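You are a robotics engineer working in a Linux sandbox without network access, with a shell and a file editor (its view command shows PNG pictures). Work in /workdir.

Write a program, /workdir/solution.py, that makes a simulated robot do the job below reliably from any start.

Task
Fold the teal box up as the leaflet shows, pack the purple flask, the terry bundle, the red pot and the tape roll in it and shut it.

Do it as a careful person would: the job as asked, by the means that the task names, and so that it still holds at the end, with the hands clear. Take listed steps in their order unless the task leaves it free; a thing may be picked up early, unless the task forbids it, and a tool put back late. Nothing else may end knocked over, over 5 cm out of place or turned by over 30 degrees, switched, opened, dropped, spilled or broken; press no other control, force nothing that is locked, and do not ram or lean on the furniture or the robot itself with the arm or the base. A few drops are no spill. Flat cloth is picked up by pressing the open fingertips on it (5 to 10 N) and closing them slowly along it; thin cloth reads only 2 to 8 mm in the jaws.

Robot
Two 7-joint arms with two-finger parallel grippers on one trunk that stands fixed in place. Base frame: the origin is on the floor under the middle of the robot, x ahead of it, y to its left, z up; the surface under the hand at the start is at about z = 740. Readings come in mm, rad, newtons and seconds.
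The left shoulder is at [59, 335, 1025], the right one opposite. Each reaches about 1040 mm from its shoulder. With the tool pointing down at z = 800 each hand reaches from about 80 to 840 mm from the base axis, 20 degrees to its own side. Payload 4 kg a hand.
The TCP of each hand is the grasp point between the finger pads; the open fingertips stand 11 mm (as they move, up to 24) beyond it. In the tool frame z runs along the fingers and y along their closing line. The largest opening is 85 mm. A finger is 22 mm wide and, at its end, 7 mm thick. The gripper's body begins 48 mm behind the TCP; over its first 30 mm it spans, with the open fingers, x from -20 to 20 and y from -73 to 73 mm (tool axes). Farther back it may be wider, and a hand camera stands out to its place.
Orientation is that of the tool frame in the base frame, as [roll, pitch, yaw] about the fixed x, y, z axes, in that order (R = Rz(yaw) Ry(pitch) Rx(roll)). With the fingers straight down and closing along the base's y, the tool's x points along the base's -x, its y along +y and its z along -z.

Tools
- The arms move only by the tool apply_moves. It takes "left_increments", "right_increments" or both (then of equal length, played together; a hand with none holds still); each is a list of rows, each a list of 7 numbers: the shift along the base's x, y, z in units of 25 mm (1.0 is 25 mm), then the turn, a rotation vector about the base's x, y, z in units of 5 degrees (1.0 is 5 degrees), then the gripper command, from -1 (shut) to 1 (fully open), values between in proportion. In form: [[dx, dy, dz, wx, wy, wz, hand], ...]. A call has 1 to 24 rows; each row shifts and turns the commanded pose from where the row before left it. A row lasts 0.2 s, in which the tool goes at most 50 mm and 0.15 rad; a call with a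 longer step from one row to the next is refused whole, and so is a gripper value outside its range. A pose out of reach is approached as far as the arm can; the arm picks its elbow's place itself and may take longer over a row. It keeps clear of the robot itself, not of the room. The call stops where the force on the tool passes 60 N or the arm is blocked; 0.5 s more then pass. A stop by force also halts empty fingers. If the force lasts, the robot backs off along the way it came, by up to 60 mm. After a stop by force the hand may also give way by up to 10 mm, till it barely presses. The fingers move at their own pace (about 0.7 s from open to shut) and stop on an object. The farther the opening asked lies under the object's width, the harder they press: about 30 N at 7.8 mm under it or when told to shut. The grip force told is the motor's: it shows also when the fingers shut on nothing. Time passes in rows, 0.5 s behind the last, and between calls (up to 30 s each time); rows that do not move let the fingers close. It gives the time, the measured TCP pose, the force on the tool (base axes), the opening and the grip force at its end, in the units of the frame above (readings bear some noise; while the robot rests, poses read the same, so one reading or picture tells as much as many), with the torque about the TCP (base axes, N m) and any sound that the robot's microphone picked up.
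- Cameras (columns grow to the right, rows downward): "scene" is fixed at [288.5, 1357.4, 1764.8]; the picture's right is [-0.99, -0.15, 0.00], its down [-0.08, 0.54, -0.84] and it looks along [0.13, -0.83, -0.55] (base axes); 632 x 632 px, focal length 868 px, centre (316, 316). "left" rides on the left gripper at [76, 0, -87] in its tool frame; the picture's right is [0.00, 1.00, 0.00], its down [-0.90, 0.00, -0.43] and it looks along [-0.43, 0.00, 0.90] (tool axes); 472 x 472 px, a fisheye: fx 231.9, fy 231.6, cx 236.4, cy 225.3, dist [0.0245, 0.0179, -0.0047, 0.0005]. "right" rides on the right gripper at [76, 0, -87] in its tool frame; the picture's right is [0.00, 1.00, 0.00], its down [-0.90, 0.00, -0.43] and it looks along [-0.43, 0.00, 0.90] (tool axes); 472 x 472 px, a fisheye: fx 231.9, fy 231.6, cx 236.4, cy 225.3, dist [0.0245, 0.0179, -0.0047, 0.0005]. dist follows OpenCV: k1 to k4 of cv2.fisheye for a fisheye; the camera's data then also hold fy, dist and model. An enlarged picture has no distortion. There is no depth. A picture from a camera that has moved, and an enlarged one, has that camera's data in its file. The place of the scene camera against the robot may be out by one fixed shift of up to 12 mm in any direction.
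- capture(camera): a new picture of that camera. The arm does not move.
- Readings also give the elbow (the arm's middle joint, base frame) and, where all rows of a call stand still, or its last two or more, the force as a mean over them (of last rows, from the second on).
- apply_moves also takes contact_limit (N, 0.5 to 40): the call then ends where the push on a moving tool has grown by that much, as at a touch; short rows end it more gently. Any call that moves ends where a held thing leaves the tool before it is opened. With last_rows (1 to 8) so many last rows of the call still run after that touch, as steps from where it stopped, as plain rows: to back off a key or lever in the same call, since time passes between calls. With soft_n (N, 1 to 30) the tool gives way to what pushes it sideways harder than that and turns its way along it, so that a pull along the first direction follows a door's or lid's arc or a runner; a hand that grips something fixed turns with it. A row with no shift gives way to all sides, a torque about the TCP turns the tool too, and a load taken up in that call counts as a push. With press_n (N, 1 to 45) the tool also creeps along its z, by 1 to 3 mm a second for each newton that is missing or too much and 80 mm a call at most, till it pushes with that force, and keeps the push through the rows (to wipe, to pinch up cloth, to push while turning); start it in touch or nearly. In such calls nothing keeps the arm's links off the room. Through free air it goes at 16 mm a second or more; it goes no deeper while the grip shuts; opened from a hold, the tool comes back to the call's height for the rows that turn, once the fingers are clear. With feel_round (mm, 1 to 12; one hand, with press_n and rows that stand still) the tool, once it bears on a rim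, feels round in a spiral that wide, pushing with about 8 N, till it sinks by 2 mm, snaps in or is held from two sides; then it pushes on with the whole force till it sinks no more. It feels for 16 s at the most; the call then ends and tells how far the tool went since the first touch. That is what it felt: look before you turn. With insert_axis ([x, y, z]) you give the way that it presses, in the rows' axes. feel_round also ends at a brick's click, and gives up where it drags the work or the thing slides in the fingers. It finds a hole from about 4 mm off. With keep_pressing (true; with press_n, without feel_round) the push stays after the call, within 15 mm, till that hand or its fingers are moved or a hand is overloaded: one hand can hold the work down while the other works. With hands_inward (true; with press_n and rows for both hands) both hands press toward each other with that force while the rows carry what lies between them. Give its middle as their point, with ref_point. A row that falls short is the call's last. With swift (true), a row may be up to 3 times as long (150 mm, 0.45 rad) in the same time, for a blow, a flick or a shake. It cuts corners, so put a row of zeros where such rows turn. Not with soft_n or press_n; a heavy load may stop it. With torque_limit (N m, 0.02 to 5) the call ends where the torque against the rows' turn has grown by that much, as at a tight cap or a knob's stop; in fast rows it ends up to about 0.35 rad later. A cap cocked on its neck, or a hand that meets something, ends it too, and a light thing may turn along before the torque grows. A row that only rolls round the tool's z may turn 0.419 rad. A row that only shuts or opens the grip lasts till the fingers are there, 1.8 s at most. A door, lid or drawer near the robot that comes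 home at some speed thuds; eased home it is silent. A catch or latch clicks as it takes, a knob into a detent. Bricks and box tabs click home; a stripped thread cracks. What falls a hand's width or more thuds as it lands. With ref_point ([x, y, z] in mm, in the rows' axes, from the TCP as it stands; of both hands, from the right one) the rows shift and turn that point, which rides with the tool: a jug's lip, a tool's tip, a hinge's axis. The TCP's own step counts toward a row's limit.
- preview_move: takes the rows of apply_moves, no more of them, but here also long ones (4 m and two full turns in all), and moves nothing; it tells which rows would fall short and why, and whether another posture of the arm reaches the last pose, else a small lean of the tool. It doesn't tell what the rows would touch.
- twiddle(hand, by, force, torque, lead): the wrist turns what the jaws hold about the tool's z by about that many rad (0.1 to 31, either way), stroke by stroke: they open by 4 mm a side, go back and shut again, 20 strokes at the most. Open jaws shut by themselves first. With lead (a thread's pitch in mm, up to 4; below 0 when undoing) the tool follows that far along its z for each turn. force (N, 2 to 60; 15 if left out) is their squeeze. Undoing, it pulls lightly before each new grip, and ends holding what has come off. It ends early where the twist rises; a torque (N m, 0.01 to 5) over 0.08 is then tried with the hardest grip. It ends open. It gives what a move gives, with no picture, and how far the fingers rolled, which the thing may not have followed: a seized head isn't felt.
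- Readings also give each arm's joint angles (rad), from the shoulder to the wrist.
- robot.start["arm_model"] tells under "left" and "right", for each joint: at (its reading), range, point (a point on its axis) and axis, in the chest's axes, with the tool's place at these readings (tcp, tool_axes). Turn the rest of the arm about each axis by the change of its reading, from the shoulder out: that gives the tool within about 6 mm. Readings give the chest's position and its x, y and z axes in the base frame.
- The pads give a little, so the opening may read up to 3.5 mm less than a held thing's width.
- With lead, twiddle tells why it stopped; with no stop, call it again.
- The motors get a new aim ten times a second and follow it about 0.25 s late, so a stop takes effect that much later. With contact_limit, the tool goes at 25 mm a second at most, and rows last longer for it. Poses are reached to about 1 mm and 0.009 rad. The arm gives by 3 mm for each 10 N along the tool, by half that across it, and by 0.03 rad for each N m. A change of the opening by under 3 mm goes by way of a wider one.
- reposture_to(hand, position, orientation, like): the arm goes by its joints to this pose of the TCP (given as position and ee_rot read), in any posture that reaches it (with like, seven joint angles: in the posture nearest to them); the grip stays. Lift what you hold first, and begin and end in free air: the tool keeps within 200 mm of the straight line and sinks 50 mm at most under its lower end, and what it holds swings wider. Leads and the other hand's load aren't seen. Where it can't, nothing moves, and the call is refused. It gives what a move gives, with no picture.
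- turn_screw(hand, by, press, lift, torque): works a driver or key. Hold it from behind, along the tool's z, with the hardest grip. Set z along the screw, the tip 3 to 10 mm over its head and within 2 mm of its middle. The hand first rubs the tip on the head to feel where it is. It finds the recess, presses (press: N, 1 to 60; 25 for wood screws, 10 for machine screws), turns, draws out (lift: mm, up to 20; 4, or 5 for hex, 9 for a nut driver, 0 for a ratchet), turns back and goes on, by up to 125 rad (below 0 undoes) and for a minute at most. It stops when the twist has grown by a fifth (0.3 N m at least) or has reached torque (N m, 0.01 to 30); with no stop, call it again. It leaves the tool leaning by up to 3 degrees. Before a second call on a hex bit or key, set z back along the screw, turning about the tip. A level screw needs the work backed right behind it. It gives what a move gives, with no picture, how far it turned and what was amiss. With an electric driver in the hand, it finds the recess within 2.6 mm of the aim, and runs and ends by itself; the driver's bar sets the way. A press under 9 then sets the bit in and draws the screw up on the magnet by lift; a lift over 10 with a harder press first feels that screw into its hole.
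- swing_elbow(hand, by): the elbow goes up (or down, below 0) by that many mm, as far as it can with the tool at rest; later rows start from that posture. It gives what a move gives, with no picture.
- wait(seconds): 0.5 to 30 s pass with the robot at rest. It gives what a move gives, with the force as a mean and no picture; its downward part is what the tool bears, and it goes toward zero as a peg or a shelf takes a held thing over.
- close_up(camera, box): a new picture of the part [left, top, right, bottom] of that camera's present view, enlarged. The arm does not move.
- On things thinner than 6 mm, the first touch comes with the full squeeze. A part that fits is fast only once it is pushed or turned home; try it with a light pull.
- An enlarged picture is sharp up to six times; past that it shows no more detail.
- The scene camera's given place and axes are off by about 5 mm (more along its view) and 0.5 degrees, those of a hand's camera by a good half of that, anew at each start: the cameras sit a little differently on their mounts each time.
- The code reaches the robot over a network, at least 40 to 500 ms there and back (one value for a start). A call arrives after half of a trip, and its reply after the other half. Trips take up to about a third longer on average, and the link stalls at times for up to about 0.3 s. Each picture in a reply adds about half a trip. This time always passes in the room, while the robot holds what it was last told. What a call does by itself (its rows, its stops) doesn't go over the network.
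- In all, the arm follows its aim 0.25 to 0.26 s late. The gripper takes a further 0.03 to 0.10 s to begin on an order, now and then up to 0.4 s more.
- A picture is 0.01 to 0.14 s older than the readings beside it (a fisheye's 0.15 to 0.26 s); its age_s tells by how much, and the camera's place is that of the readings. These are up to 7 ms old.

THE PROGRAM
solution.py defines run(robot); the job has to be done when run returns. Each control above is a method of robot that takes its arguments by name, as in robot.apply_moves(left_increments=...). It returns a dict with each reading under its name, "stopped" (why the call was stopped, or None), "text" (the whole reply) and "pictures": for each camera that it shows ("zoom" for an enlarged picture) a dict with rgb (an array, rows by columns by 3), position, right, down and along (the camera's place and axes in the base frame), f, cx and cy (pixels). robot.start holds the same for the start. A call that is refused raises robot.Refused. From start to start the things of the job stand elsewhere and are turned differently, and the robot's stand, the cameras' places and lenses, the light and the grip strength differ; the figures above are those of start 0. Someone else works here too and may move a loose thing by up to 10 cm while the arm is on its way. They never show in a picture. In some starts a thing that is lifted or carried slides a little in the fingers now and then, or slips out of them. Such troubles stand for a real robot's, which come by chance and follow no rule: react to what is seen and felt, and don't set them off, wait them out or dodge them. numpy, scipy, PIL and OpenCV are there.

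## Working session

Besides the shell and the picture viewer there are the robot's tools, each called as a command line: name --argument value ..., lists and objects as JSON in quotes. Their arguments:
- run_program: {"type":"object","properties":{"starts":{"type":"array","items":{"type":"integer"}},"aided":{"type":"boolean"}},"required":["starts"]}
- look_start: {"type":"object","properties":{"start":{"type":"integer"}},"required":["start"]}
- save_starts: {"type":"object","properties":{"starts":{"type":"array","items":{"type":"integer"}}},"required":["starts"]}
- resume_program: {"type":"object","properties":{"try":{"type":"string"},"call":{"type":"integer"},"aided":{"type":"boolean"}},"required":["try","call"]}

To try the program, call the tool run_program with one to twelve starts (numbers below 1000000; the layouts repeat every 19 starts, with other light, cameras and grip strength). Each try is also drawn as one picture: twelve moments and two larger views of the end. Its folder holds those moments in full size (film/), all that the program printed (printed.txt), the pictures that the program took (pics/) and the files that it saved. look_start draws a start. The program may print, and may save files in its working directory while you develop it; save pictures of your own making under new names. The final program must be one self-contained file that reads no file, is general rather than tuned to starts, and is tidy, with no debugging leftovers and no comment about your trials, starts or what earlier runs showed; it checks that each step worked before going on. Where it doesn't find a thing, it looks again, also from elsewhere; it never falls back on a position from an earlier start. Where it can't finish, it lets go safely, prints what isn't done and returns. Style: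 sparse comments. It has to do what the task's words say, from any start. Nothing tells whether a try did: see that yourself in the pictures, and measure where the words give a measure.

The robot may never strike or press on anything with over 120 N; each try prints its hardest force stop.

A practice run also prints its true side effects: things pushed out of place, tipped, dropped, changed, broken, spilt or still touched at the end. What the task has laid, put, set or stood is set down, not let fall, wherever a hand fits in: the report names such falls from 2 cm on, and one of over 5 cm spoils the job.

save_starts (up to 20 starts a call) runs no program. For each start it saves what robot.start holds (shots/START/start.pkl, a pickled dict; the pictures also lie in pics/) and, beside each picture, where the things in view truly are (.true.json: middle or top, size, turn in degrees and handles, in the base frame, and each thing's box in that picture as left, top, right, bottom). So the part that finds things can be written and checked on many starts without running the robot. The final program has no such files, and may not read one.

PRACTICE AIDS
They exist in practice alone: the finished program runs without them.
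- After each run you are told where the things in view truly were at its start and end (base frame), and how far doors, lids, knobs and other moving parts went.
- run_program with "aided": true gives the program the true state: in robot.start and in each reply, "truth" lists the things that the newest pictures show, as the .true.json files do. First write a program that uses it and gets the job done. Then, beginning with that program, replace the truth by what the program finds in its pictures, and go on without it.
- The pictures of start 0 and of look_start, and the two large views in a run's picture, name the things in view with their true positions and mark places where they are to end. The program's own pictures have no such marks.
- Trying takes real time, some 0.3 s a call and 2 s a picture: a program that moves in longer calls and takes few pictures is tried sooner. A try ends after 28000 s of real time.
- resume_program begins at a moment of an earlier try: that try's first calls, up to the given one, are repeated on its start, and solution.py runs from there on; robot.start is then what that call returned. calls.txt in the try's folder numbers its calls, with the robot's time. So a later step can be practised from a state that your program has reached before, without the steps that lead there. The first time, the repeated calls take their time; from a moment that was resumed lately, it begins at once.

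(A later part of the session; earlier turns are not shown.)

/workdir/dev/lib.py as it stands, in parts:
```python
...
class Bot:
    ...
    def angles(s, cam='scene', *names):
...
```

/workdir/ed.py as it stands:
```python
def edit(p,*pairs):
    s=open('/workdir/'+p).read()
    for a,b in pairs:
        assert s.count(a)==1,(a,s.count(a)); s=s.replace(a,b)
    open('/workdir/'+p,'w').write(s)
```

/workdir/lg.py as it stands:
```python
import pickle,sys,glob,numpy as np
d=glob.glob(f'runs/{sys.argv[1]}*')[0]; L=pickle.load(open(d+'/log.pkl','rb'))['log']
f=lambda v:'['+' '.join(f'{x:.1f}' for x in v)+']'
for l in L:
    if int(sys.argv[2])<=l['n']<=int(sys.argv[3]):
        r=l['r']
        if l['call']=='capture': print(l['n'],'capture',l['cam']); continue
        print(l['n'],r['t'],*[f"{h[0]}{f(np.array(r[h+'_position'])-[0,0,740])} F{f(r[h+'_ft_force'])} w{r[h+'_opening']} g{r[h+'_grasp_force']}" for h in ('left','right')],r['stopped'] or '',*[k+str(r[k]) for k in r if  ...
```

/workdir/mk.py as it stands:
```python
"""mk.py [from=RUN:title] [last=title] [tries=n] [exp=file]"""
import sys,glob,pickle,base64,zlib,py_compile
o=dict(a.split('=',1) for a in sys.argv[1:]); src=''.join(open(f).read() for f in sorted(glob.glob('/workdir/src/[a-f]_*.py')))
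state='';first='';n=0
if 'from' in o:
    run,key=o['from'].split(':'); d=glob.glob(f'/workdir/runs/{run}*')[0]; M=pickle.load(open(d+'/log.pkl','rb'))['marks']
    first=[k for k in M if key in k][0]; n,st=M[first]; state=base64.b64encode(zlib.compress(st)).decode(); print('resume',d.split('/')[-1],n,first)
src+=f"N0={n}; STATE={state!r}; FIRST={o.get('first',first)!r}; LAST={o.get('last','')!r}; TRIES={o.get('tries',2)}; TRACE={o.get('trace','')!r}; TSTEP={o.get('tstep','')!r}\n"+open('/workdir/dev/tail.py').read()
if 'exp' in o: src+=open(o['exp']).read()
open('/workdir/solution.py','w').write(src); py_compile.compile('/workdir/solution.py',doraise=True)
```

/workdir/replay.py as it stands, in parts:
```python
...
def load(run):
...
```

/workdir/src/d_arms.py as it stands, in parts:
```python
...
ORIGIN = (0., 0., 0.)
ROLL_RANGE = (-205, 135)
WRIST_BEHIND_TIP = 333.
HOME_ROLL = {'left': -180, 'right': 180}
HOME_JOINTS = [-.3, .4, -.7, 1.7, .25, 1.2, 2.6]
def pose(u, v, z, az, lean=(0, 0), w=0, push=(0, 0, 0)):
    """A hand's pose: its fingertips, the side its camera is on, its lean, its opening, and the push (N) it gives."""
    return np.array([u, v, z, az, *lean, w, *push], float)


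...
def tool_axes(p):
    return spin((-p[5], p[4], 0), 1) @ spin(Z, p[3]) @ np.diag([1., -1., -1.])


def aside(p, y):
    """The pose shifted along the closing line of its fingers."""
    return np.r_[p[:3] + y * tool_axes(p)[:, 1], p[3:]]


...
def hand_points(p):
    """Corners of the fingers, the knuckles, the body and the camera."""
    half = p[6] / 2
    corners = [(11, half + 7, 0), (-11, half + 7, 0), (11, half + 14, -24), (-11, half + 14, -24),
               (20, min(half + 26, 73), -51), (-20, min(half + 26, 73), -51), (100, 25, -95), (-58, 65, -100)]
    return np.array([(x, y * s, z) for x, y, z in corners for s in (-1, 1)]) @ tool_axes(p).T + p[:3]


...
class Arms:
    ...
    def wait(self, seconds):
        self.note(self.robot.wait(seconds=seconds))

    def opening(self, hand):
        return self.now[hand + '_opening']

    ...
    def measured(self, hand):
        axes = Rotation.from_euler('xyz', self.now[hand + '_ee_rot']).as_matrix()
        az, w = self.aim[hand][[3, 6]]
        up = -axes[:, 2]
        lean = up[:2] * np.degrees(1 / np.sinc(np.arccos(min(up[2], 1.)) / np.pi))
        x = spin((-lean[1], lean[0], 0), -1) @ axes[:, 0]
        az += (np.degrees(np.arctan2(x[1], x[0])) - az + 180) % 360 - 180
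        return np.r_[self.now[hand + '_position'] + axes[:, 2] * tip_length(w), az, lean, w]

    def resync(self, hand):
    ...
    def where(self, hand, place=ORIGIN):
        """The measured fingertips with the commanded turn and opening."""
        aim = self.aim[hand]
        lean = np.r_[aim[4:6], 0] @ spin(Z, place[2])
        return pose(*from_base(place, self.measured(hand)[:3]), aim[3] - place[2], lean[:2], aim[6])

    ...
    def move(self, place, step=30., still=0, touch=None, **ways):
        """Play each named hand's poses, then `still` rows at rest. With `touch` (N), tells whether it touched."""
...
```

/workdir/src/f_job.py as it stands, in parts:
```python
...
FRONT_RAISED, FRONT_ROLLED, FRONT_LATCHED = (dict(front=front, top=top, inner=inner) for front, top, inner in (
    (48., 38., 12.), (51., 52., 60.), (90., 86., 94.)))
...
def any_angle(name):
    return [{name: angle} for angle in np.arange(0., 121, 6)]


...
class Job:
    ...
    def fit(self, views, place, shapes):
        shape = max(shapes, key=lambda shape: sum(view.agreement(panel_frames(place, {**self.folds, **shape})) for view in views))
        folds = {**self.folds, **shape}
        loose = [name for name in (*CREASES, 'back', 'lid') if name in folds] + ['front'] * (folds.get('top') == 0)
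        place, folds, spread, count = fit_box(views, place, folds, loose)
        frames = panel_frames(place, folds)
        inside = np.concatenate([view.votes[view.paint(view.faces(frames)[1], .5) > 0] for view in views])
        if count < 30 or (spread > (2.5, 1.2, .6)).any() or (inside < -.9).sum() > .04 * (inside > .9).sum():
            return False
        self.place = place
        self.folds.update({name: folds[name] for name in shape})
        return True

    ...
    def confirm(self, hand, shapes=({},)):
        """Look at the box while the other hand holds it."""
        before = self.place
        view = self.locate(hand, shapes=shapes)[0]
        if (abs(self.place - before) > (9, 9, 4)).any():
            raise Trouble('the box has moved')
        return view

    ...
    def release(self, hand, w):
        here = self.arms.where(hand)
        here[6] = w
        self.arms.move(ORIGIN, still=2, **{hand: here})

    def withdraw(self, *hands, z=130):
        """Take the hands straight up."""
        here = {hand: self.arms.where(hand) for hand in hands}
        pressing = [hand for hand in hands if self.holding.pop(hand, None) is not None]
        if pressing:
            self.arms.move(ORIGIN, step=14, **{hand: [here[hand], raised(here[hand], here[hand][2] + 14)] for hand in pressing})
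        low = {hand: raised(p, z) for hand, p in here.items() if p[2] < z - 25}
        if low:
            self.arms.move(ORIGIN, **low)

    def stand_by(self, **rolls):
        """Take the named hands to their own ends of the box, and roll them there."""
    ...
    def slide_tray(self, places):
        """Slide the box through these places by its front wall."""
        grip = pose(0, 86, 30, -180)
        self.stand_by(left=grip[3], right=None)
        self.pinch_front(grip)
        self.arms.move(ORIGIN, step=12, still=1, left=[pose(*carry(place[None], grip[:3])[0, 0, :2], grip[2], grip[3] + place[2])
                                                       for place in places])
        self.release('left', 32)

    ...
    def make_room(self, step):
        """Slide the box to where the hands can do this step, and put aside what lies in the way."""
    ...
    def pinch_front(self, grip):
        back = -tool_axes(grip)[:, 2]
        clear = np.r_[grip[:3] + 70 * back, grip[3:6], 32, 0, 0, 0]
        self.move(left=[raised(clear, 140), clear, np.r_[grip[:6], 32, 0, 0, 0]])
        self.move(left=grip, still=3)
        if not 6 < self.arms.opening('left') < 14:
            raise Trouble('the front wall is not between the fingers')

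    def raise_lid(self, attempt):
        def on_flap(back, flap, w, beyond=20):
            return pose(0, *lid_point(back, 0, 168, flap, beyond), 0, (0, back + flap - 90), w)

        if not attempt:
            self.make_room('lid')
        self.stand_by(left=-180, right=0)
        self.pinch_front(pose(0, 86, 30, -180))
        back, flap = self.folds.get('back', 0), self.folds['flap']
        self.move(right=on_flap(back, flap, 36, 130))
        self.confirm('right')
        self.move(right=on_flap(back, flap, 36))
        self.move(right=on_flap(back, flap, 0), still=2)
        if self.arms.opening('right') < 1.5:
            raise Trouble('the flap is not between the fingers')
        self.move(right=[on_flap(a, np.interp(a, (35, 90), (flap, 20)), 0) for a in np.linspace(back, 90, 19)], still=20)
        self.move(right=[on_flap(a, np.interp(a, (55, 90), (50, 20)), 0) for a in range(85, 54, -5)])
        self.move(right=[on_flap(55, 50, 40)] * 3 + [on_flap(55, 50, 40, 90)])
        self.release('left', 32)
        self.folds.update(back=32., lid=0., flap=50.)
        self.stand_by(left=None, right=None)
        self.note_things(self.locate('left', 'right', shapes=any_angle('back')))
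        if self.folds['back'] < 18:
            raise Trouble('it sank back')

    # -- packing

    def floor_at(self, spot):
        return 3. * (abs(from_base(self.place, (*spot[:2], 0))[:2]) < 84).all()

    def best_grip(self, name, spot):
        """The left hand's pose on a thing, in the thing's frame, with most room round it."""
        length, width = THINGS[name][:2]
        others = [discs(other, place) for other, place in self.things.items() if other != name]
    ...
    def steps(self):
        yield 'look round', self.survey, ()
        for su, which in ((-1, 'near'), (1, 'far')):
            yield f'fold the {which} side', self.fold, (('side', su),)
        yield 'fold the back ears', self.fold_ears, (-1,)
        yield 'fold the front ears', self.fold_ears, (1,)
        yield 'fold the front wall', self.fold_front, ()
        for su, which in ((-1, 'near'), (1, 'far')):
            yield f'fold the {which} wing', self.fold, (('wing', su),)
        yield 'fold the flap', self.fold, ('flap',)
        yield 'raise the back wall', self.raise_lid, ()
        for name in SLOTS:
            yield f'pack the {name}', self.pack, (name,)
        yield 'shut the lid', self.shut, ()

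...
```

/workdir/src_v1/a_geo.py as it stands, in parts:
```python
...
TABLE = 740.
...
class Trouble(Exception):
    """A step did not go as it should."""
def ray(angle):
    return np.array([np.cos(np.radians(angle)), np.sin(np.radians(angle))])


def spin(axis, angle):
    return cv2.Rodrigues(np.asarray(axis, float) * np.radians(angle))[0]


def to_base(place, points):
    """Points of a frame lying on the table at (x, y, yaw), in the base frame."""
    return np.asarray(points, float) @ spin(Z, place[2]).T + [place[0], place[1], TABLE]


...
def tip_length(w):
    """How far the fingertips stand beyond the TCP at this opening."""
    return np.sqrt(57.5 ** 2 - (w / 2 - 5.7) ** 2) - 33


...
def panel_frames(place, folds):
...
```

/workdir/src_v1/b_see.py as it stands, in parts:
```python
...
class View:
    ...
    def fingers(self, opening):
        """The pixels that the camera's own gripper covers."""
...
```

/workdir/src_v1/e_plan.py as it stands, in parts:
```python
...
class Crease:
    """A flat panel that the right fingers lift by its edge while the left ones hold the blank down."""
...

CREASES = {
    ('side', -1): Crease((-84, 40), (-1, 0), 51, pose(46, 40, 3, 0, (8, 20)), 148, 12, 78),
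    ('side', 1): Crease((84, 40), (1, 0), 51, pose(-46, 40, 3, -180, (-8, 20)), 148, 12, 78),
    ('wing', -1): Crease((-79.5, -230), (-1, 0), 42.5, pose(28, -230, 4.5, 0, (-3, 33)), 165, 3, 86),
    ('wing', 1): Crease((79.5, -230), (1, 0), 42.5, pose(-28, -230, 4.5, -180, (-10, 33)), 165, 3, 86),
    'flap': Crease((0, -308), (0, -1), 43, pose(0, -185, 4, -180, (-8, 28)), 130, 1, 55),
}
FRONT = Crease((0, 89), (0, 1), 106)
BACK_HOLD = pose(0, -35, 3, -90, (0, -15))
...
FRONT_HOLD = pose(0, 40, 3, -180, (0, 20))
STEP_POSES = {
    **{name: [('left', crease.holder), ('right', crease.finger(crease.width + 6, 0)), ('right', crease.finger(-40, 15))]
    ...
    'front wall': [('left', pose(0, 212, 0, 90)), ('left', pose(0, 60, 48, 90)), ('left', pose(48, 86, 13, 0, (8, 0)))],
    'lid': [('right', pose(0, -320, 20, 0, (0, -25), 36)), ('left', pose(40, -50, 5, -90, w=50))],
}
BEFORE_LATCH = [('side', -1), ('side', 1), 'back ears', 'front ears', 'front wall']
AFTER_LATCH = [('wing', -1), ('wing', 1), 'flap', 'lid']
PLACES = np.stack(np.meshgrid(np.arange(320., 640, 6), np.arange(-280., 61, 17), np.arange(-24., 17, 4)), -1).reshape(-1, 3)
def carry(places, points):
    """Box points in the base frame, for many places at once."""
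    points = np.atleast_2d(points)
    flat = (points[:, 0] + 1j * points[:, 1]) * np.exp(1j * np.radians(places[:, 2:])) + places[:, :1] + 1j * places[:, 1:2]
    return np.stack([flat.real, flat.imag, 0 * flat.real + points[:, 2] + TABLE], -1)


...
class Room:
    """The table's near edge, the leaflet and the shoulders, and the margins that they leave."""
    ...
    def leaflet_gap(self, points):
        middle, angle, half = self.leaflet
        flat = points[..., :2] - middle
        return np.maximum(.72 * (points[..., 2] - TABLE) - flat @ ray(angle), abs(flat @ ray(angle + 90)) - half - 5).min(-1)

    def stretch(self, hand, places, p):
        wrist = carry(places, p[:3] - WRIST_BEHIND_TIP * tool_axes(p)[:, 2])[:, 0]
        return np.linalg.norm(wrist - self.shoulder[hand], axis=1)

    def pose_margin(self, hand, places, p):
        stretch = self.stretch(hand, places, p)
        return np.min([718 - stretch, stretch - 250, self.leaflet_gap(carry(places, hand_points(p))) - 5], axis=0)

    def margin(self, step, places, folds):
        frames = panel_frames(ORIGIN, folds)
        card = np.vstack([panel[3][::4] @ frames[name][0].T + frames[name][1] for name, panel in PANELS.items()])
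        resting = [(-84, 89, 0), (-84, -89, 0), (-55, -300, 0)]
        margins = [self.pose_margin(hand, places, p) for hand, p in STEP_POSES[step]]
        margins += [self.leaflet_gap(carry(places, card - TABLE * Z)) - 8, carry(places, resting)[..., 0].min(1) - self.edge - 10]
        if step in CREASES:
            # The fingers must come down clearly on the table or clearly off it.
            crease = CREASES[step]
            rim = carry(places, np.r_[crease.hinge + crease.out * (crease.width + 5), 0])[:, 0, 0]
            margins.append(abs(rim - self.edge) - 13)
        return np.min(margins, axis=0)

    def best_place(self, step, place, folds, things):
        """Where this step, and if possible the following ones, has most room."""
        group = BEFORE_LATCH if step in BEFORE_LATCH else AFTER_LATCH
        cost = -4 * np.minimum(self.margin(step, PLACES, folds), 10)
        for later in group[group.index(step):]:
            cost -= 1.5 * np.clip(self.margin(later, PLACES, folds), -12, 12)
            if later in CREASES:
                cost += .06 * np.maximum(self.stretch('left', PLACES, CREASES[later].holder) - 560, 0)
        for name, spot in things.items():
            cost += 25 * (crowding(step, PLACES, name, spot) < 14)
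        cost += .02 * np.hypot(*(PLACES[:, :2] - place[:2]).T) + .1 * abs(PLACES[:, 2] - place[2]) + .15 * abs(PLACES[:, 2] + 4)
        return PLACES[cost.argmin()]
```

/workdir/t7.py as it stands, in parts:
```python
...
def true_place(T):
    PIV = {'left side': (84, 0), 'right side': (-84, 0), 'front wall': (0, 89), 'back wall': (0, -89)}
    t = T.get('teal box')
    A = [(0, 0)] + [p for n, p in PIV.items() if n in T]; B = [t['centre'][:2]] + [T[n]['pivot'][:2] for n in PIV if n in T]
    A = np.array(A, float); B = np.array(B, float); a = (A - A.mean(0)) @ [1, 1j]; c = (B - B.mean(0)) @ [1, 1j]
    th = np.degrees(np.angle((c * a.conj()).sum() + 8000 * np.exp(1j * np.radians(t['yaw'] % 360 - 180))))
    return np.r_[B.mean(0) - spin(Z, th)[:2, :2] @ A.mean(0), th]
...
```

```bash
cd /workdir; dmesg 2>/dev/null | tail -3; cat runs/044_start18/printed.txt | sed -n '/front wall/,/near wing/p'; cat > t14.py <<'E'
import replay,sys
from replay import *
from t7 import true_place
d='/workdir/runs/044_start18'
P=pickle.load(open(d+'/log.pkl','rb'))
for l in P['log']:
    if 136<=l['n']<=152 and l['call']=='capture':
        T=l['truth']; print(l['n'],l['cam'],true_place(T),l['state']['place'].round(1),{k:T[k]['now'] for k in ('front wall','wall top','inner wall') if k in T},T.get('teal box',{}).get('tilt'))
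E
python3 t14.py; python3 lg.py 044_start18 133 141; ls runs/044_start18/pics | sed -n 30,50p
```

```text
front wall @121   @130 est front=2 ERR[0.6 1.6 0.0] tilt0
   hold 37 grip 10 [-1 11 5] [-1 4 2] [0 5 2]
   @140 est front=14 front=10 top=6 ERR[0.7 1.8 0.0] tilt0
  TROUBLE the box is not in plain view @ 151 fold_front [1026, 963, 737]
   @158 est front=51 front=46 top=48
   @167 est front=51 s+=86 s-=87 ERR[-1.2 3.6 0.2] tilt0
   heard click, click call 180
   @189 est front=90 front=90 inner=95 top=84
near wing @189   @201 s+=90 s-=90
140 left [ 472.         -227.           -2.72009822] [ 472.6 -225.4   -2.7] {'front wall': 9.8, 'wall top': 6.0, 'inner wall': 0.8} 0
149 left [ 472.         -227.           -2.72009822] [ 472.7 -225.2   -2.7] {'front wall': 46.2, 'wall top': 47.8, 'inner wall': 1.5} 0
151 right [ 472.         -227.           -2.72009822] [ 472.7 -225.2   -2.7] {'front wall': 46.2, 'wall top': 47.8, 'inner wall': 1.5} 0
133 290.3 l[482.1 -20.4 24.1] F[-0.5 11.1 4.8] w0.2 g16.6 r[474.4 -231.7 28.3] F[-0.3 0.3 35.1] w0.0 g16.3 
134 295.7 l[480.3 -52.8 96.6] F[-0.7 4.2 1.8] w0.2 g16.5 r[474.4 -231.9 28.3] F[1.4 -0.5 35.4] w0.0 g16.3 
135 296.6 l[480.3 -52.9 96.7] F[0.3 4.9 2.5] w0.2 g16.0 r[474.4 -231.9 28.3] F[-0.9 -0.6 36.4] w0.0 g16.2 
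136 299.9 l[483.2 -14.7 25.3] F[0.4 -1.1 0.4] w0.2 g20.7 r[474.4 -231.9 28.3] F[0.1 1.5 36.4] w0.0 g16.0 
137 301.5 l[483.5 -17.3 154.4] F[-0.6 0.8 0.1] w0.2 g21.3 r[474.4 -231.9 28.3] F[1.0 0.5 36.6] w0.0 g15.8 
138 302.9 l[478.1 -119.3 162.4] F[-0.3 -0.6 -0.3] w0.2 g21.2 r[474.4 -231.9 28.3] F[0.4 0.9 36.2] w0.0 g16.1 
139 304.1 l[478.6 -119.3 162.8] F[0.6 -0.7 0.1] w0.2 g20.7 r[474.4 -231.9 28.3] F[0.4 0.1 36.9] w0.0 g16.4 
140 capture left
141 306.6 l[483.7 -6.6 28.3] F[-0.2 -0.9 0.1] w0.2 g21.2 r[474.4 -231.9 28.3] F[0.4 0.3 36.3] w0.0 g15.5 
090_left.png
100_right.json
100_right.png
108_right.json
108_right.png
112_right.json
112_right.png
120_right.json
120_right.png
132_left.json
132_left.png
140_left.json
140_left.png
143_left.json
143_left.png
151_left.json
151_left.png
161_left.json
161_left.png
172_left.json
172_left.png
```

```bash
cd /workdir; cp -r src src_v2; python3 - <<'E'
from ed import edit
edit('src/d_arms.py',
('''def aside(p, y):''','''def oriented(point, axes, az, w):
    """The pose with these tool axes, its roll taken nearest to `az`."""
    up = -axes[:, 2]
    lean = up[:2] * np.degrees(1 / np.sinc(np.arccos(min(up[2], 1.)) / np.pi))
    x = spin((-lean[1], lean[0], 0), -1) @ axes[:, 0]
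    return pose(*point, az + (np.degrees(np.arctan2(x[1], x[0])) - az + 180) % 360 - 180, lean, w)


def opened(p, w, back=0.):
    """The pose with this opening, drawn back along its fingers."""
    return np.r_[p[:3] - back * tool_axes(p)[:, 2], p[3:6], w, p[7:]]


def aside(p, y):'''),
('''        up = -axes[:, 2]
        lean = up[:2] * np.degrees(1 / np.sinc(np.arccos(min(up[2], 1.)) / np.pi))
        x = spin((-lean[1], lean[0], 0), -1) @ axes[:, 0]
        az += (np.degrees(np.arctan2(x[1], x[0])) - az + 180) % 360 - 180
        return np.r_[self.now[hand + '_position'] + axes[:, 2] * tip_length(w), az, lean, w]
''','''        return oriented(self.now[hand + '_position'] + axes[:, 2] * tip_length(w), axes, az, w)[:7]
'''))
edit('src/e_plan.py',
('''    ('wing', -1): Crease((-79.5, -230), (-1, 0), 42.5, pose(28, -230, 4.5, 0, (-3, 33)), 165, 3, 86),
    ('wing', 1): Crease((79.5, -230), (1, 0), 42.5, pose(-28, -230, 4.5, -180, (-10, 33)), 165, 3, 86),
    'flap': Crease((0, -308), (0, -1), 43, pose(0, -185, 4, -180, (-8, 28)), 130, 1, 55),
}
''','''}
'''),
('''CREASES = {''','''# Panels that are folded in the air: where the fingertips lie on the flat blank, the way that the hand
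# comes from, the side of its camera, how far it folds them and how far they have to stay.
PINCHES = {
    ('wing', -1): ((-107, -266), -120, -1, 146, 78),
    ('wing', 1): ((107, -266), -60, 1, 146, 78),
    'flap': ((0, -328), -110, 1, 108, 42),
}


def pinching(name, back, angle=0., lid=0.):
    """The right hand holding a panel of the lid, with the back wall and the panel at these angles."""
    point, heading, side = PINCHES[name][:3]
    turn, shift = panel_frames(ORIGIN, {'back': back, 'lid': lid, name: angle})[name]
    x, z = np.r_[ray(heading + 90 * side), 0], -np.r_[ray(heading), 0]
    return oriented(turn @ (*point, 1.5) + shift, turn @ np.c_[x, np.cross(z, x), z], 90, 0)


def tipped(p, angle):
    """The pose carried along as the box is tipped over its front edge."""
    turn, pivot = spin((-1, 0, 0), angle), np.array([0, 90., 0])
    return oriented(pivot + turn @ (p[:3] - pivot), turn @ tool_axes(p), p[3], p[6])


CREASES = {'''),
('''STEP_POSES = {''','''TRAY_GRIP = pose(0, 86, 30, -180)
TIP, SAG = 27., 8.
STEP_POSES = {'''),
('''    'lid': [('right', pose(0, -320''','''    'back wall': [('left', TRAY_GRIP), ('right', opened(tipped(pinching('flap', -SAG), TIP), 70, 60))],
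    **{name: [('left', TRAY_GRIP), ('right', opened(pinching(name, 31), 50, 55)), ('right', pinching(name, 31)),
              ('right', pinching(name, 31, pinch[3]))] for name, pinch in PINCHES.items()},
    'lid': [('right', pose(0, -320'''),
("""('right', pose(0, -320, 20, 0, (0, -25), 36))""","""('right', pose(0, -350, 240, 0, (0, -45))), ('left', pose(-81, 86, 71, -180, (-43, 0)))"""),
("AFTER_LATCH = [('wing', -1), ('wing', 1), 'flap', 'lid']","AFTER_LATCH = ['back wall', *PINCHES, 'lid']"),
("""        resting = [(-84, 89, 0), (-84, -89, 0), (-55, -300, 0)]
""","""        resting = [(-84, 89, 0), (-84, -89, 0)] + [(-55, -300, 0)] * (step in BEFORE_LATCH)
"""),
("""        return np.min(margins, axis=0)
""","""        if step == 'front wall':
            # Any farther to the left, the arms meet.
            margins.append(-30 - places[:, 1])
        return np.min(margins, axis=0)
"""))
s=open('src/f_job.py').read()
a=s.index('    def raise_lid(self, attempt):'); b=s.index('    # -- packing')
s=s[:a]+'''    def take_tray(self, step):
        """Hold the box by its front wall, where this step has room, and see how its lid stands."""
        self.make_room(step)
        if self.holding.get('left') is not TRAY_GRIP:
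            self.stand_by(left=TRAY_GRIP[3], right=None)
            self.pinch_front(TRAY_GRIP)
            self.holding['left'] = TRAY_GRIP
        self.inspect_back()

    def inspect_back(self, name='back'):
        self.move(right=pose(-50, -330, 250, 60, (0, -15), 50))
        self.confirm('right', any_angle(name))

    def pinch_lid(self, grip):
        self.move(right=opened(grip, self.arms.aim['right'][6]), step=15)
        self.move(right=grip, still=3)
        if self.arms.opening('right') < 1.5:
            raise Trouble('the card is not between the fingers')

    def raise_back(self, attempt):
        """Tip the box to lift its lid off the table, take the flap and carry it up."""
        self.take_tray('back wall')
        rest = self.folds['back']
        tip = max(TIP - rest, 0)
        back = rest - SAG * tip / TIP
        grip = tipped(pinching('flap', back), tip)
        self.move(right=[opened(grip, 70, 60) + np.r_[0, 0, 60, [0] * 7], opened(grip, 70, 60)])
        self.move(left=[tipped(TRAY_GRIP, a) for a in np.linspace(0, tip, 10)], still=2)
        self.pinch_lid(grip)
        way = np.linspace((tip, back), (0, 35), 10)
        self.move(left=[tipped(TRAY_GRIP, a) for a, _ in way], right=[tipped(pinching('flap', b), a) for a, b in way])
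        self.move(right=[pinching('flap', a) for a in range(40, 91, 5)], still=20)
        self.move(right=[pinching('flap', a) for a in range(85, 34, -5)])
        self.let_lid_go()
        self.inspect_back()
        if self.folds['back'] < 22:
            raise Trouble('it sank back')

    def let_lid_go(self):
        here = self.arms.where('right', self.place)
        self.move(right=[opened(here, 50)] * 3 + [opened(here, 50, 60), opened(here, 50, 60) + np.r_[0, 0, 60, [0] * 7]])

    def fold_in_air(self, name, attempt):
        overfold, least = PINCHES[name][3:]
        self.take_tray(name)
        back, lid, angle = self.folds['back'], self.folds.get('lid', 0), self.folds.get(name, 0)
        grip = pinching(name, back, angle, lid)
        self.move(right=[opened(grip, 50, 55) + np.r_[0, 0, 70, [0] * 7], opened(grip, 50, 55)])
        self.pinch_lid(grip)
        self.move(right=[pinching(name, back, a, lid) for a in np.linspace(angle, overfold + 3 * attempt, 28)], still=1)
        self.arms.wait(6)
        self.folds[name] = .68 * (overfold - 20)
        self.move(right=[pinching(name, back, a, lid) for a in np.linspace(overfold, self.folds[name], 10)])
        self.let_lid_go()
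        self.inspect_back(name)
        if self.folds[name] < least:
            raise Trouble(f'it stands at only {self.folds[name]:.0f} degrees')

'''+s[b:]
open('src/f_job.py','w').write(s)
edit('src/f_job.py',
("""        for su, which in ((-1, 'near'), (1, 'far')):
            yield f'fold the {which} wing', self.fold, (('wing', su),)
        yield 'fold the flap', self.fold, ('flap',)
        yield 'raise the back wall', self.raise_lid, ()
""","""        yield 'raise the back wall', self.raise_back, ()
        for su, which in ((-1, 'near'), (1, 'far')):
            yield f'fold the {which} wing', self.fold_in_air, (('wing', su),)
        yield 'fold the flap', self.fold_in_air, ('flap',)
"""),
("(*CREASES, 'back', 'lid')","(*CREASES, *PINCHES, 'back', 'lid')"),
("""        grip = pose(0, 86, 30, -180)
        self.stand_by(left=grip[3], right=None)
        self.pinch_front(grip)
        self.arms.move(ORIGIN, step=12, still=1, left=[pose(*carry(place[None], grip[:3])[0, 0, :2], grip[2], grip[3] + place[2])
                                                       for place in places])
""","""        self.stand_by(left=TRAY_GRIP[3], right=None)
        self.pinch_front(TRAY_GRIP)
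        u, v, z, az = TRAY_GRIP[:4]
        self.arms.move(ORIGIN, step=12, still=1, left=[pose(*to_base(place, (u, v, 0))[:2], z, az + place[2]) for place in places])
"""),
("""        here = {hand: self.arms.where(hand) for hand in hands}
""","""        if 'left' in hands and self.holding.get('left') is TRAY_GRIP:
            self.release('left', 32)
        here = {hand: self.arms.where(hand) for hand in hands}
"""))
E
cat > t15.py <<'E'
from replay import *
np.set_printoptions(precision=0,suppress=True,linewidth=160)
for n in PINCHES:
    for a in (0,45,90,PINCHES[n][3]): p=pinching(n,31,a); print(n,a,p[:7],'wrist',p[:3]-333*tool_axes(p)[:,2])
p=opened(tipped(pinching('flap',-SAG),TIP),70,60);print(p[:7],p[:3]-333*tool_axes(p)[:,2]); print(pinching('flap',90)[:7])
sh={'left':np.array([59,335,1025.]),'right':np.array([59,-335,1025.])}
for edge,leaf in ((200,(np.array([639,-162]),-3.5,213)),(350,(np.array([790,-173]),3.5,214)),(298,(np.array([699,-171]),-2.5,210)),(298,(np.array([720,-121]),-18.5,213))):
    R=Room(edge,leaf,sh); f={**{('side',s):90 for s in(-1,1)},**{('ear',a,b):90 for a in(-1,1) for b in(-1,1)},**FRONT_LATCHED}
    M={s:R.margin(s,PLACES,f if s=='back wall' else {**f,'back':31}) for s in AFTER_LATCH}; al=np.min(list(M.values()),0)
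    print(edge,{str(s):int((m>0).sum()) for s,m in M.items()},'all',(al>0).sum(),al.max(),PLACES[al.argmax()])
E
python3 t15.py
```

```text
('wing', -1) 0 [-107. -241.  833.  163.  -35.  -53.    0.] wrist [-273. -488.  981.]
('wing', -1) 45 [ -99. -231.  849.  124.  -22.  -35.    0.] wrist [-217. -417. 1099.]
('wing', -1) 90 [ -80. -227.  856.   90.   -0.  -29.    0.] wrist [ -80. -388. 1147.]
('wing', -1) 146 [ -57. -233.  846.   47.   27.  -38.    0.] wrist [  81. -432. 1074.]
('wing', 1) 0 [ 107. -241.  833.   17.   35.  -53.    0.] wrist [ 274. -488.  981.]
('wing', 1) 45 [  99. -231.  849.   56.   22.  -35.    0.] wrist [ 217. -417. 1099.]
('wing', 1) 90 [  80. -227.  856.   90.    0.  -29.    0.] wrist [  80. -388. 1147.]
('wing', 1) 146 [  57. -233.  846.  133.  -27.  -38.    0.] wrist [ -81. -432. 1074.]
flap 0 [   0. -294.  865.  -11.  -24.  -56.    0.] wrist [-114. -562. 1026.]
flap 45 [   0. -282.  874.   -2.  -20.  -13.    0.] wrist [-114. -357. 1177.]
flap 90 [   0. -266.  871.    6.  -21.   30.    0.] wrist [-114. -105. 1140.]
flap 108 [   0. -262.  867.    9.  -23.   47.    0.] wrist [-114.  -25. 1073.]
[-21. -12. 838. -14. -26. -67.  70.] [-134. -308.  940.]
[  0. -89. 980.   0. -20.  -0.   0.]
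200 {'back wall': 5693, "('wing', -1)": 0, "('wing', 1)": 0, 'flap': 0, 'lid': 4671} all 0 -137.22578933865213 [320. -59. -24.]
350 {'back wall': 1591, "('wing', -1)": 0, "('wing', 1)": 0, 'flap': 0, 'lid': 2629} all 0 -141.54622982807462 [332. -59. -24.]
298 {'back wall': 2960, "('wing', -1)": 0, "('wing', 1)": 0, 'flap': 0, 'lid': 3445} all 0 -137.22578933865213 [320. -59. -24.]
298 {'back wall': 2981, "('wing', -1)": 0, "('wing', 1)": 0, 'flap': 0, 'lid': 3655} all 0 -137.22578933865213 [320. -59. -24.]
```

```bash
cd /workdir; python3 - <<'E'
from ed import edit
edit('src/e_plan.py',
("+ shift, turn @ np.c_","+ shift - TABLE * Z, turn @ np.c_"),
("""# comes from, the side of its camera, how far it folds them and how far they have to stay.""",
"""# comes from, the side of its camera, the back wall's and their own angle when folded, and the least that must stay."""),
("-1, 146, 78)","-1, (35, 146), 78)"),("1, 146, 78)","1, (35, 146), 78)"),("-110, 1, 108, 42)","-120, 1, (16, 108), 42)"),
("pinching(name, 31, pinch[3])","pinching(name, *pinch[3])"))
edit('src/f_job.py',
("        overfold, least = PINCHES[name][3:]\n","        folded, least = PINCHES[name][3:]\n"),
("""        self.move(right=[pinching(name, back, a, lid) for a in np.linspace(angle, overfold + 3 * attempt, 28)], still=1)
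""","""        self.move(right=[pinching(name, *a, lid) for a in np.linspace((back, angle), np.add(folded, (0, 3 * attempt)), 28)], still=1)
"""),
(".68 * (overfold - 20)",".68 * (folded[1] - 20)"),
("[pinching(name, back, a, lid) for a in np.linspace(overfold, self.folds[name], 10)]","[pinching(name, *a, lid) for a in np.linspace(folded, (back, self.folds[name]), 10)]"))
E
python3 t15.py; python3 - <<'E'
import pickle,glob
for d in sorted(glob.glob('/workdir/runs/04[24]*')):
    try: P=pickle.load(open(d+'/log.pkl','rb'))
    except Exception as e: print(d,e); continue
    print(d[-12:],P['marks'].get('fold the near wing',(None,))[0])
E
```

```text
('wing', -1) 0 [-107. -241.   93.  163.  -35.  -53.    0.] wrist [-273. -488.  241.]
('wing', -1) 45 [ -99. -231.  109.  124.  -22.  -35.    0.] wrist [-217. -417.  359.]
('wing', -1) 90 [ -80. -227.  116.   90.   -0.  -29.    0.] wrist [ -80. -388.  407.]
/042_start21 None
/042_start22 187
/042_start23 174
/042_start25 186
/042_start26 None
/042_start28 None
/042_start29 None
/042_start32 163
/044_start11 180
/044_start12 180
/044_start14 181
/044_start15 179
/044_start16 180
/044_start17 170
/044_start18 189
/044_start21 190
/044_start26 190
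/044_start28 170
/044_start29 NoneTraceback (most recent call last):
  File "/workdir/t15.py", line 4, in <module>
    for a in (0,45,90,PINCHES[n][3]): p=pinching(n,31,a); print(n,a,p[:7],'wrist',p[:3]-333*tool_axes(p)[:,2])
                                        ~~~~~~~~^^^^^^^^
  File "<string>", line 590, in pinching
  File "<string>", line 85, in panel_frames
  File "<string>", line 28, in spin
ValueError: operands could not be broadcast together with shapes (3,) (2,) 
```

```bash
cd /workdir; sed -i 's/for a in (0,45,90,PINCHES\[n\]\[3\]): p=pinching(n,31,a)/for a in ((31,0),PINCHES[n][3]): p=pinching(n,*a)/' t15.py; python3 t15.py; python3 mk.py from='042_start32:near wing' first='raise the back wall' last='pack the purple flask' tries=1 trace=right,left tstep='back wall,wing,flap'
```

```text
('wing', -1) (31, 0) [-107. -241.   93.  163.  -35.  -53.    0.] wrist [-273. -488.  241.]
('wing', -1) (35, 146) [ -57. -225.  116.   46.   26.  -35.    0.] wrist [  81. -408.  357.]
('wing', 1) (31, 0) [ 107. -241.   93.   17.   35.  -53.    0.] wrist [ 274. -488.  241.]
('wing', 1) (35, 146) [  57. -225.  116.  134.  -26.  -35.    0.] wrist [ -81. -408.  357.]
flap (31, 0) [   0. -294.  125.  -17.  -35.  -53.    0.] wrist [-166. -541.  273.]
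flap (16, 108) [   0. -288.   78.    9.  -32.   31.    0.] wrist [-166. -127.  318.]
[ -30. -344.  177.  -22.  -38.  -63.   70.] [-196. -617.  271.]
[  0. -89. 240.   0. -30.  -0.   0.]
200 {'back wall': 6063, "('wing', -1)": 4458, "('wing', 1)": 2141, 'flap': 2718, 'lid': 4671} all 0 -5.202297582494452 [344.  26.  16.]
350 {'back wall': 5300, "('wing', -1)": 3497, "('wing', 1)": 1033, 'flap': 5016, 'lid': 2629} all 0 -6.167825575866914 [ 464. -127.   -8.]
298 {'back wall': 5054, "('wing', -1)": 4011, "('wing', 1)": 1454, 'flap': 4320, 'lid': 3445} all 0 -5.4722441507139195 [410. -42.   4.]
298 {'back wall': 4613, "('wing', -1)": 3783, "('wing', 1)": 1433, 'flap': 4271, 'lid': 3655} all 0 -5.4722441507139195 [410. -42.   4.]
resume 042_start32 163 fold the near wing
```

resume_program --try "042_start32" --call 163 --aided true

```text
start 32: the program ran to its end; ended at 572 s after 108 calls; force stops 0; side effects: none; picture: runs/045_start32/film.png
truly, at the start (base frame, mm): teal box middle [376.0, -163.0, 741.0], turned 166.0 degrees; purple flask middle [336.0, 170.0, 753.0], turned 112.0 degrees; teal box inside top [375.0, -164.0, 743.0], turned 166.0 degrees; terry bundle middle [458.0, 256.0, 754.0], turned -126.0 degrees; red pot middle [485.0, 157.0, 752.0], turned -33.0 degrees; tape roll middle [638.0, 148.0, 749.0], turned 150.0 degrees; teal box left front ear middle [510.0, -78.0, 741.0], turned to -0.0 degrees (shut 90.0, open 0.0); leaflet middle [733.0, -165.0, 873.0], turned -94.0 degrees; teal box left side middle [482.0, -189.0, 741.0], turned to 0.0 degrees (shut 90.0, open 0.0); teal box front wall middle [404.0, -51.0, 741.0], turned to -0.0 degrees (shut 90.0, open 0.0); teal box wall top middle [411.0, -23.0,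 741.0], turned to -0.0 degrees (shut 90.0, open 0.0); teal box inner wall middle [418.0, 4.0, 741.0], turned to -0.0 degrees (shut 90.0, open 0.0); teal box left back ear middle [454.0, -300.0, 741.0], turned to 0.0 degrees (shut 90.0, open 0.0); teal box back wall middle [348.0, -274.0, 741.0], turned to -0.0 degrees (shut 90.0, open 0.0); teal box right front ear middle [298.0, -24.0, 741.0], turned to -0.0 degrees (shut 90.0, open 0.0); teal box right side middle [269.0, -136.0, 741.0], turned to 0.0 degrees (shut 90.0, open 0.0)
truly, at the end (base frame, mm): teal box middle [448.0, -61.0, 741.0], turned 176.0 degrees; purple flask middle [336.0, 170.0, 753.0], turned 112.0 degrees; teal box inside top [448.0, -63.0, 743.0], turned 176.0 degrees; terry bundle middle [458.0, 256.0, 754.0], turned -126.0 degrees; red pot middle [485.0, 157.0, 752.0], turned -33.0 degrees; tape roll middle [638.0, 148.0, 749.0], turned 150.0 degrees; teal box wall top middle [454.0, 25.0, 793.0], turned to 80.1 degrees (shut 90.0, open 0.0); teal box inner wall middle [454.0, 21.0, 769.0], turned to 99.0 degrees (shut 90.0, open 0.0); teal box front wall middle [455.0, 28.0, 767.0], turned to 89.5 degrees (shut 90.0, open 0.0); teal box right front ear middle [399.0, 29.0, 768.0], turned to 89.6 degrees (shut 90.0, open 0.0); teal box lid flap middle [426.0, -356.0, 864.0], turned to -7.7 degrees (shut 90.0, open 0.0); teal box left lid wing middle [532.0, -275.0, 814.0], turned to 0.0 degrees (shut 90.0, open 0.0); teal box left side middle [532.0, -68.0, 767.0], turned to 88.8 degrees (shut 90.0, open 0.0); teal box right side middle [364.0, -55.0, 767.0], turned to 88.8 degrees (shut 90.0, open 0.0); teal box lid middle [433.0, -265.0, 812.0], turned to -0.9 degrees (shut 90.0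, open 0.0); teal box left back ear middle [497.0, -152.0, 768.0], turned to 88.6 degrees (shut 90.0, open 0.0)
truly, parts that move: teal box left front ear turns from 90 (shut) to 0 (open) degrees: -0 at the start, -19 to 163.9 on the way, 89.6 at the end; teal box left side turns from 90 (shut) to 0 (open) degrees: 0 at the start, 0 to 143 on the way, 88.8 at the end; teal box front wall turns from 90 (shut) to 0 (open) degrees: -0 at the start, -0 to 90.6 on the way, 89.5 at the end; teal box wall top turns from 90 (shut) to 0 (open) degrees: -0 at the start, -0.1 to 98 on the way, 80.1 at the end; teal box inner wall turns from 90 (shut) to 0 (open) degrees: -0 at the start, -0 to 107.8 on the way, 99 at the end; teal box left back ear turns from 90 (shut) to 0 (open) degrees: 0 at the start, -19 to 165.2 on the way, 88.6 at the end; teal box back wall turns from 90 (shut) to 0 (open) degrees: -0 at the start, -0.2 to 32.5 on the way, 32.3 at the end; teal box right front ear turns from 90 (shut) to 0 (open) degrees: -0 at the start, -21.8 to 163.7 on the way, 89.6 at the end
raise the back wall @163   @168 L1085 l[2.8 86.1 27.4]F[-0 -0 -0]w31.9 s+=89 e-+=90 s-=89
   @171 L1086 l[2.1 85.3 28.9]F[0 0 -0]w9.7
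   @174 L1100 r[-50.7 -328.7 250.7]F[1 0 -0]w50.0
   @176 est back=0
   @179 L1116 r[-30.7 -344.3 176.8]F[-0 -0 0]w69.9
   @182 L1117 l[-0.7 99.1 29.1]F[-0 -0 -1]w9.7 ERR[3.0 -8.6 0.3] tilt27
   @185 L1104 r[2.4 -295.9 161.6]F[0 1 0]w69.9 ERR[3.0 -8.6 0.3] tilt27
   @188 L1105 r[2.0 -296.1 161.6]F[-0 -0 0]w2.9 lid=-3 ERR[3.0 -8.6 0.3] tilt26
   @191 L1120 l[1.3 86.5 29.5]F[-2 2 -1]w9.7 r[0.7 -285.6 139.5]F[1 -3 1]w2.9 lid=14 flap=-2 ERR[3.0 -0.1 0.9] tilt0
   @195 L1121 r[0.0 -90.1 243.0]F[3 -1 2]w3.3 lid=11 ERR[3.0 1.1 0.9] tilt1
   @198 L1122 r[-0.4 -284.6 141.8]F[1 -3 2]w3.3 lid=0 flap=-0 ERR[3.5 -1.1 1.0] tilt0
   @201 L1130 r[-31.1 -327.8 234.1]F[0 -0 -0]w50.2 ERR[1.6 0.4 -0.1] tilt0
   @204 L1100 r[-49.3 -330.5 250.8]F[-1 0 0]w50.2
   @206 est back=35
near wing @206   @209 L1100 r[-49.8 -330.0 250.2]F[-0 -1 0]w50.2
   @211 est back=34
   @214 L1137 r[-134.7 -275.6 129.1]F[0 -1 1]w50.2
   @217 L1104 r[-106.3 -234.5 100.5]F[1 0 -0]w50.2
   @220 L1105 r[-106.4 -234.3 101.0]F[-0 0 0]w2.9
   @224 L1139 r[-57.2 -225.6 115.4]F[-2 -1 1]w3.2 flap=-19 w-=143 ERR[1.4 -1.8 0.1] tilt1
   @228 L1142 r[-82.4 -219.1 124.7]F[-0 -1 -1]w2.7 flap=-8 w-=85
   @231 L1130 r[-85.7 -244.5 238.3]F[-0 -0 0]w49.8 ERR[1.0 -1.5 0.2] tilt1
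   @234 L1100 r[-49.4 -327.9 249.6]F[-0 -0 -1]w49.8 ERR[1.0 -1.5 0.2] tilt1
   @236 est w-=85
far wing @236   @243 L1085 l[0.8 87.4 30.4]F[1 1 0]w32.2 ERR[-2.2 -0.7 0.3] tilt0
   @246 L1086 l[0.8 87.4 29.7]F[0 -0 0]w9.7 ERR[-2.5 -1.2 0.1] tilt0
   @253 ERR[0.3 -1.7 0.2] tilt0
   drag [-5 122 1] got [-2 119 1] at [448 -62 -4]
   @257 L1085 l[1.0 86.8 31.7]F[-0 -0 0]w31.7 back=32 ERR[0.4 -1.5 0.2] tilt0
   @260 L1086 l[1.0 86.8 31.1]F[-0 0 0]w9.5
   @263 L1100 r[-49.4 -330.7 248.9]F[-0 -1 0]w50.6
   @265 est back=31
  TROUBLE right hand out of reach, approached as far as the arm can @ 266 fold_in_air [1137, 1389, 807]
end 271 571.8
```

```bash
cd /workdir; python3 - <<'E'
import pickle,numpy as np
P=pickle.load(open('runs/045_start32/log.pkl','rb'))
for l in P['log']:
    if l['call']=='apply_moves' and l['n'] in (177,183,192,193,212,215,221,222,232,261,266):
        r=l['r']; print(l['n'],r['right_position'],r['right_joint angles'],r['right_elbow'],[ (k,v) for k,v in r.items() if 'reach' in k])
E
```

```text
177 [384.9, -533.7, 921.4] [-1.08, 0.902, 0.258, 1.796, -0.99, 1.714, 1.47] [212.4, -626.8, 1283.8] []
183 [422.0, -488.3, 906.2] [-0.976, 0.904, 0.234, 1.895, -1.087, 1.614, 1.51] [242.1, -610.1, 1284.8] []
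192 [434.4, -269.2, 1003.9] [-0.609, -0.086, -0.852, 2.21, 0.234, 0.497, -0.525] [21.9, -311.9, 1445.0] []
193 [434.4, -269.1, 1003.9] [-0.609, -0.086, -0.852, 2.21, 0.234, 0.497, -0.525] [21.9, -311.9, 1445.0] []
212 [282.8, -459.0, 879.3] [-2.213, 1.723, -1.679, 2.196, 0.756, 1.105, 2.95] [-200.4, -656.9, 967.1] []
215 [314.6, -420.5, 850.8] [-2.117, 1.794, -1.62, 2.295, 0.948, 0.972, 2.793] [-163.2, -676.9, 937.4] []
221 [376.0, -407.8, 881.3] [-1.157, 0.906, -1.066, 1.761, 0.307, 1.255, 1.035] [184.7, -631.5, 1290.5] []
222 [385.1, -415.7, 873.1] [-1.045, 0.998, -0.918, 1.583, 0.213, 1.431, 0.848] [228.7, -637.5, 1257.0] []
232 [374.7, -509.8, 1010.0] [-1.517, 0.595, -1.306, 1.669, 0.319, 1.358, 1.14] [62.7, -562.0, 1379.0] []
261 [374.7, -393.8, 1009.4] [-1.452, 0.461, -1.422, 1.854, 0.218, 1.211, 0.946] [70.5, -514.6, 1404.7] []
266 [567.2, -372.2, 939.2] [-0.607, 1.342, -0.888, 0.592, -0.049, 2.054, 0.216] [391.7, -571.5, 1125.6] [('right hand out of reach, approached as far as the arm can', 'row 10 (row 10: joint 6 at its end (1 is at the shoulder); short by 4.0 mm and 0.035 rad)')]
```

```bash
cd /workdir; python3 - <<'E'
from ed import edit
edit('src/d_arms.py',("WRIST_BEHIND_TIP = 333.\n","UPPER_ARM, FOREARM, WRIST_BEHIND_TIP = 421., 314., 333.\n"))
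edit('src/e_plan.py',
('''        wrist = carry(places, p[:3] - WRIST_BEHIND_TIP * tool_axes(p)[:, 2])[:, 0]
        return np.linalg.norm(wrist - self.shoulder[hand], axis=1)
''','''        """The wrist's distance from the shoulder, and the least bend that it needs."""
        wrist, tip = carry(places, [p[:3] - WRIST_BEHIND_TIP * tool_axes(p)[:, 2], p[:3]]).swapaxes(0, 1)
        arm = wrist - self.shoulder[hand]
        length = np.linalg.norm(arm, axis=1)
        cosines = np.clip([(arm * (tip - wrist)).sum(1) / WRIST_BEHIND_TIP,
                           (FOREARM ** 2 + length ** 2 - UPPER_ARM ** 2) / (2 * FOREARM)] / length, -1, 1)
        return length, np.degrees(np.arccos(cosines[0]) - np.arccos(cosines[1]))
'''),
('''        stretch = self.stretch(hand, places, p)
        return np.min([718 - stretch, stretch - 250, self.leaflet_gap(carry(places, hand_points(p))) - 5], axis=0)
''','''        length, bend = self.stretch(hand, places, p)
        return np.min([718 - length, length - 250, 2 * (108 - bend), self.leaflet_gap(carry(places, hand_points(p))) - 5], axis=0)
'''),
("CREASES[later].holder) - 560","CREASES[later].holder)[0] - 560"))
E
cat > t15.py <<'E'
from replay import *
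import replay
np.set_printoptions(precision=0,suppress=True,linewidth=160)
sh={'left':np.array([59,335,1025.]),'right':np.array([59,-335,1025.])}
rooms=[Room(e,l,sh) for e,l in ((200,(np.array([639,-162]),-3.5,213)),(350,(np.array([790,-173]),3.5,214)),(298,(np.array([699,-171]),-2.5,210)),(298,(np.array([720,-121]),-18.5,213)))]
f={**{('side',s):90 for s in(-1,1)},**{('ear',a,b):90 for a in(-1,1) for b in(-1,1)},**FRONT_LATCHED}
print(rooms[0].stretch('right',np.array([[448,-62,-4.]]),opened(pinching(('wing',1),31),50,55)+np.r_[0,0,70,[0]*7]))
for t in (30,24,18):
  for tip in (0,14,27):
    n=('wing',1); PINCHES[n]=(PINCHES[n][0],-90+t,*PINCHES[n][2:])
    STEP_POSES[n]=[('left',tipped(TRAY_GRIP,tip))]+[('right',tipped(p,tip)) for p in (opened(pinching(n,31),50,45),pinching(n,31),pinching(n,35,146))]
    o=''
    for R in rooms:
        M={s:R.margin(s,PLACES,f if s=='back wall' else {**f,'back':31}) for s in AFTER_LATCH}; al=np.min(list(M.values()),0)
        o+=f' | {(M[n]>0).sum()} all {(al>0).sum()} {al.max():.0f} {PLACES[al.argmax()]}'
    print(t,tip,o)
E
python3 t15.py
```

```text
(array([710.]), array([121.]))
30 0  | 1060 all 0 -14 [392. -42.   4.] | 863 all 0 -14 [ 464. -144.  -12.] | 1019 all 0 -14 [392. -42.   4.] | 993 all 0 -14 [392. -42.   4.]
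30 14  | 2541 all 0 -11 [398. -42.   4.] | 992 all 0 -12 [ 476. -178.  -16.] | 1648 all 0 -11 [398. -42.   4.] | 1732 all 0 -11 [398. -42.   4.]
30 27  | 2737 all 0 -15 [ 458. -144.  -12.] | 517 all 0 -15 [ 458. -144.  -12.] | 1118 all 0 -15 [ 458. -144.  -12.] | 1121 all 0 -15 [ 458. -144.  -12.]
24 0  | 2489 all 0 -2 [ 464. -127.   -8.] | 1527 all 0 -2 [ 464. -127.   -8.] | 1950 all 0 -2 [ 464. -127.   -8.] | 1951 all 0 -2 [ 464. -127.   -8.]
24 14  | 3970 all 4 2 [ 470. -127.   -8.] | 1669 all 2 2 [ 470. -127.   -8.] | 2499 all 3 2 [ 470. -127.   -8.] | 2682 all 3 2 [ 470. -127.   -8.]
24 27  | 4010 all 0 -3 [ 464. -127.   -8.] | 1110 all 0 -3 [ 464. -127.   -8.] | 1984 all 0 -3 [ 464. -127.   -8.] | 2045 all 0 -3 [ 464. -127.   -8.]
18 0  | 3815 all 86 11 [410. -25.   8.] | 2222 all 61 9 [ 494. -127.   -8.] | 2881 all 94 10 [452. -76.   0.] | 2902 all 89 10 [452. -76.   0.]
18 14  | 5323 all 204 15 [416. -25.   8.] | 2468 all 116 14 [458. -76.   0.] | 3470 all 179 14 [458. -76.   0.] | 3747 all 178 14 [458. -76.   0.]
18 27  | 5442 all 113 10 [410. -25.   8.] | 2017 all 52 8 [452. -76.   0.] | 3113 all 86 9 [452. -76.   0.] | 3291 all 86 9 [452. -76.   0.]
```

```bash
cd /workdir; python3 - <<'E'
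from ed import edit
edit('src/e_plan.py',("((-107, -266), -120,","((-109, -267), -112,"),("((107, -266), -60,","((109, -267), -68,"),("opened(pinching(name, 31), 50, 55)","opened(pinching(name, 31), 50, 45)"))
edit('src/f_job.py',("[opened(grip, 50, 55) + np.r_[0, 0, 70, [0] * 7], opened(grip, 50, 55)]","[opened(grip, 50, 45) + np.r_[0, 0, 60, [0] * 7], opened(grip, 50, 45)]"),("self.arms.wait(6)","self.arms.wait(12)"))
E
python3 mk.py from='045_start32:near wing' tries=1 trace=right,left tstep='wing,flap,shut'
```

```text
resume 045_start32 206 fold the near wing
```

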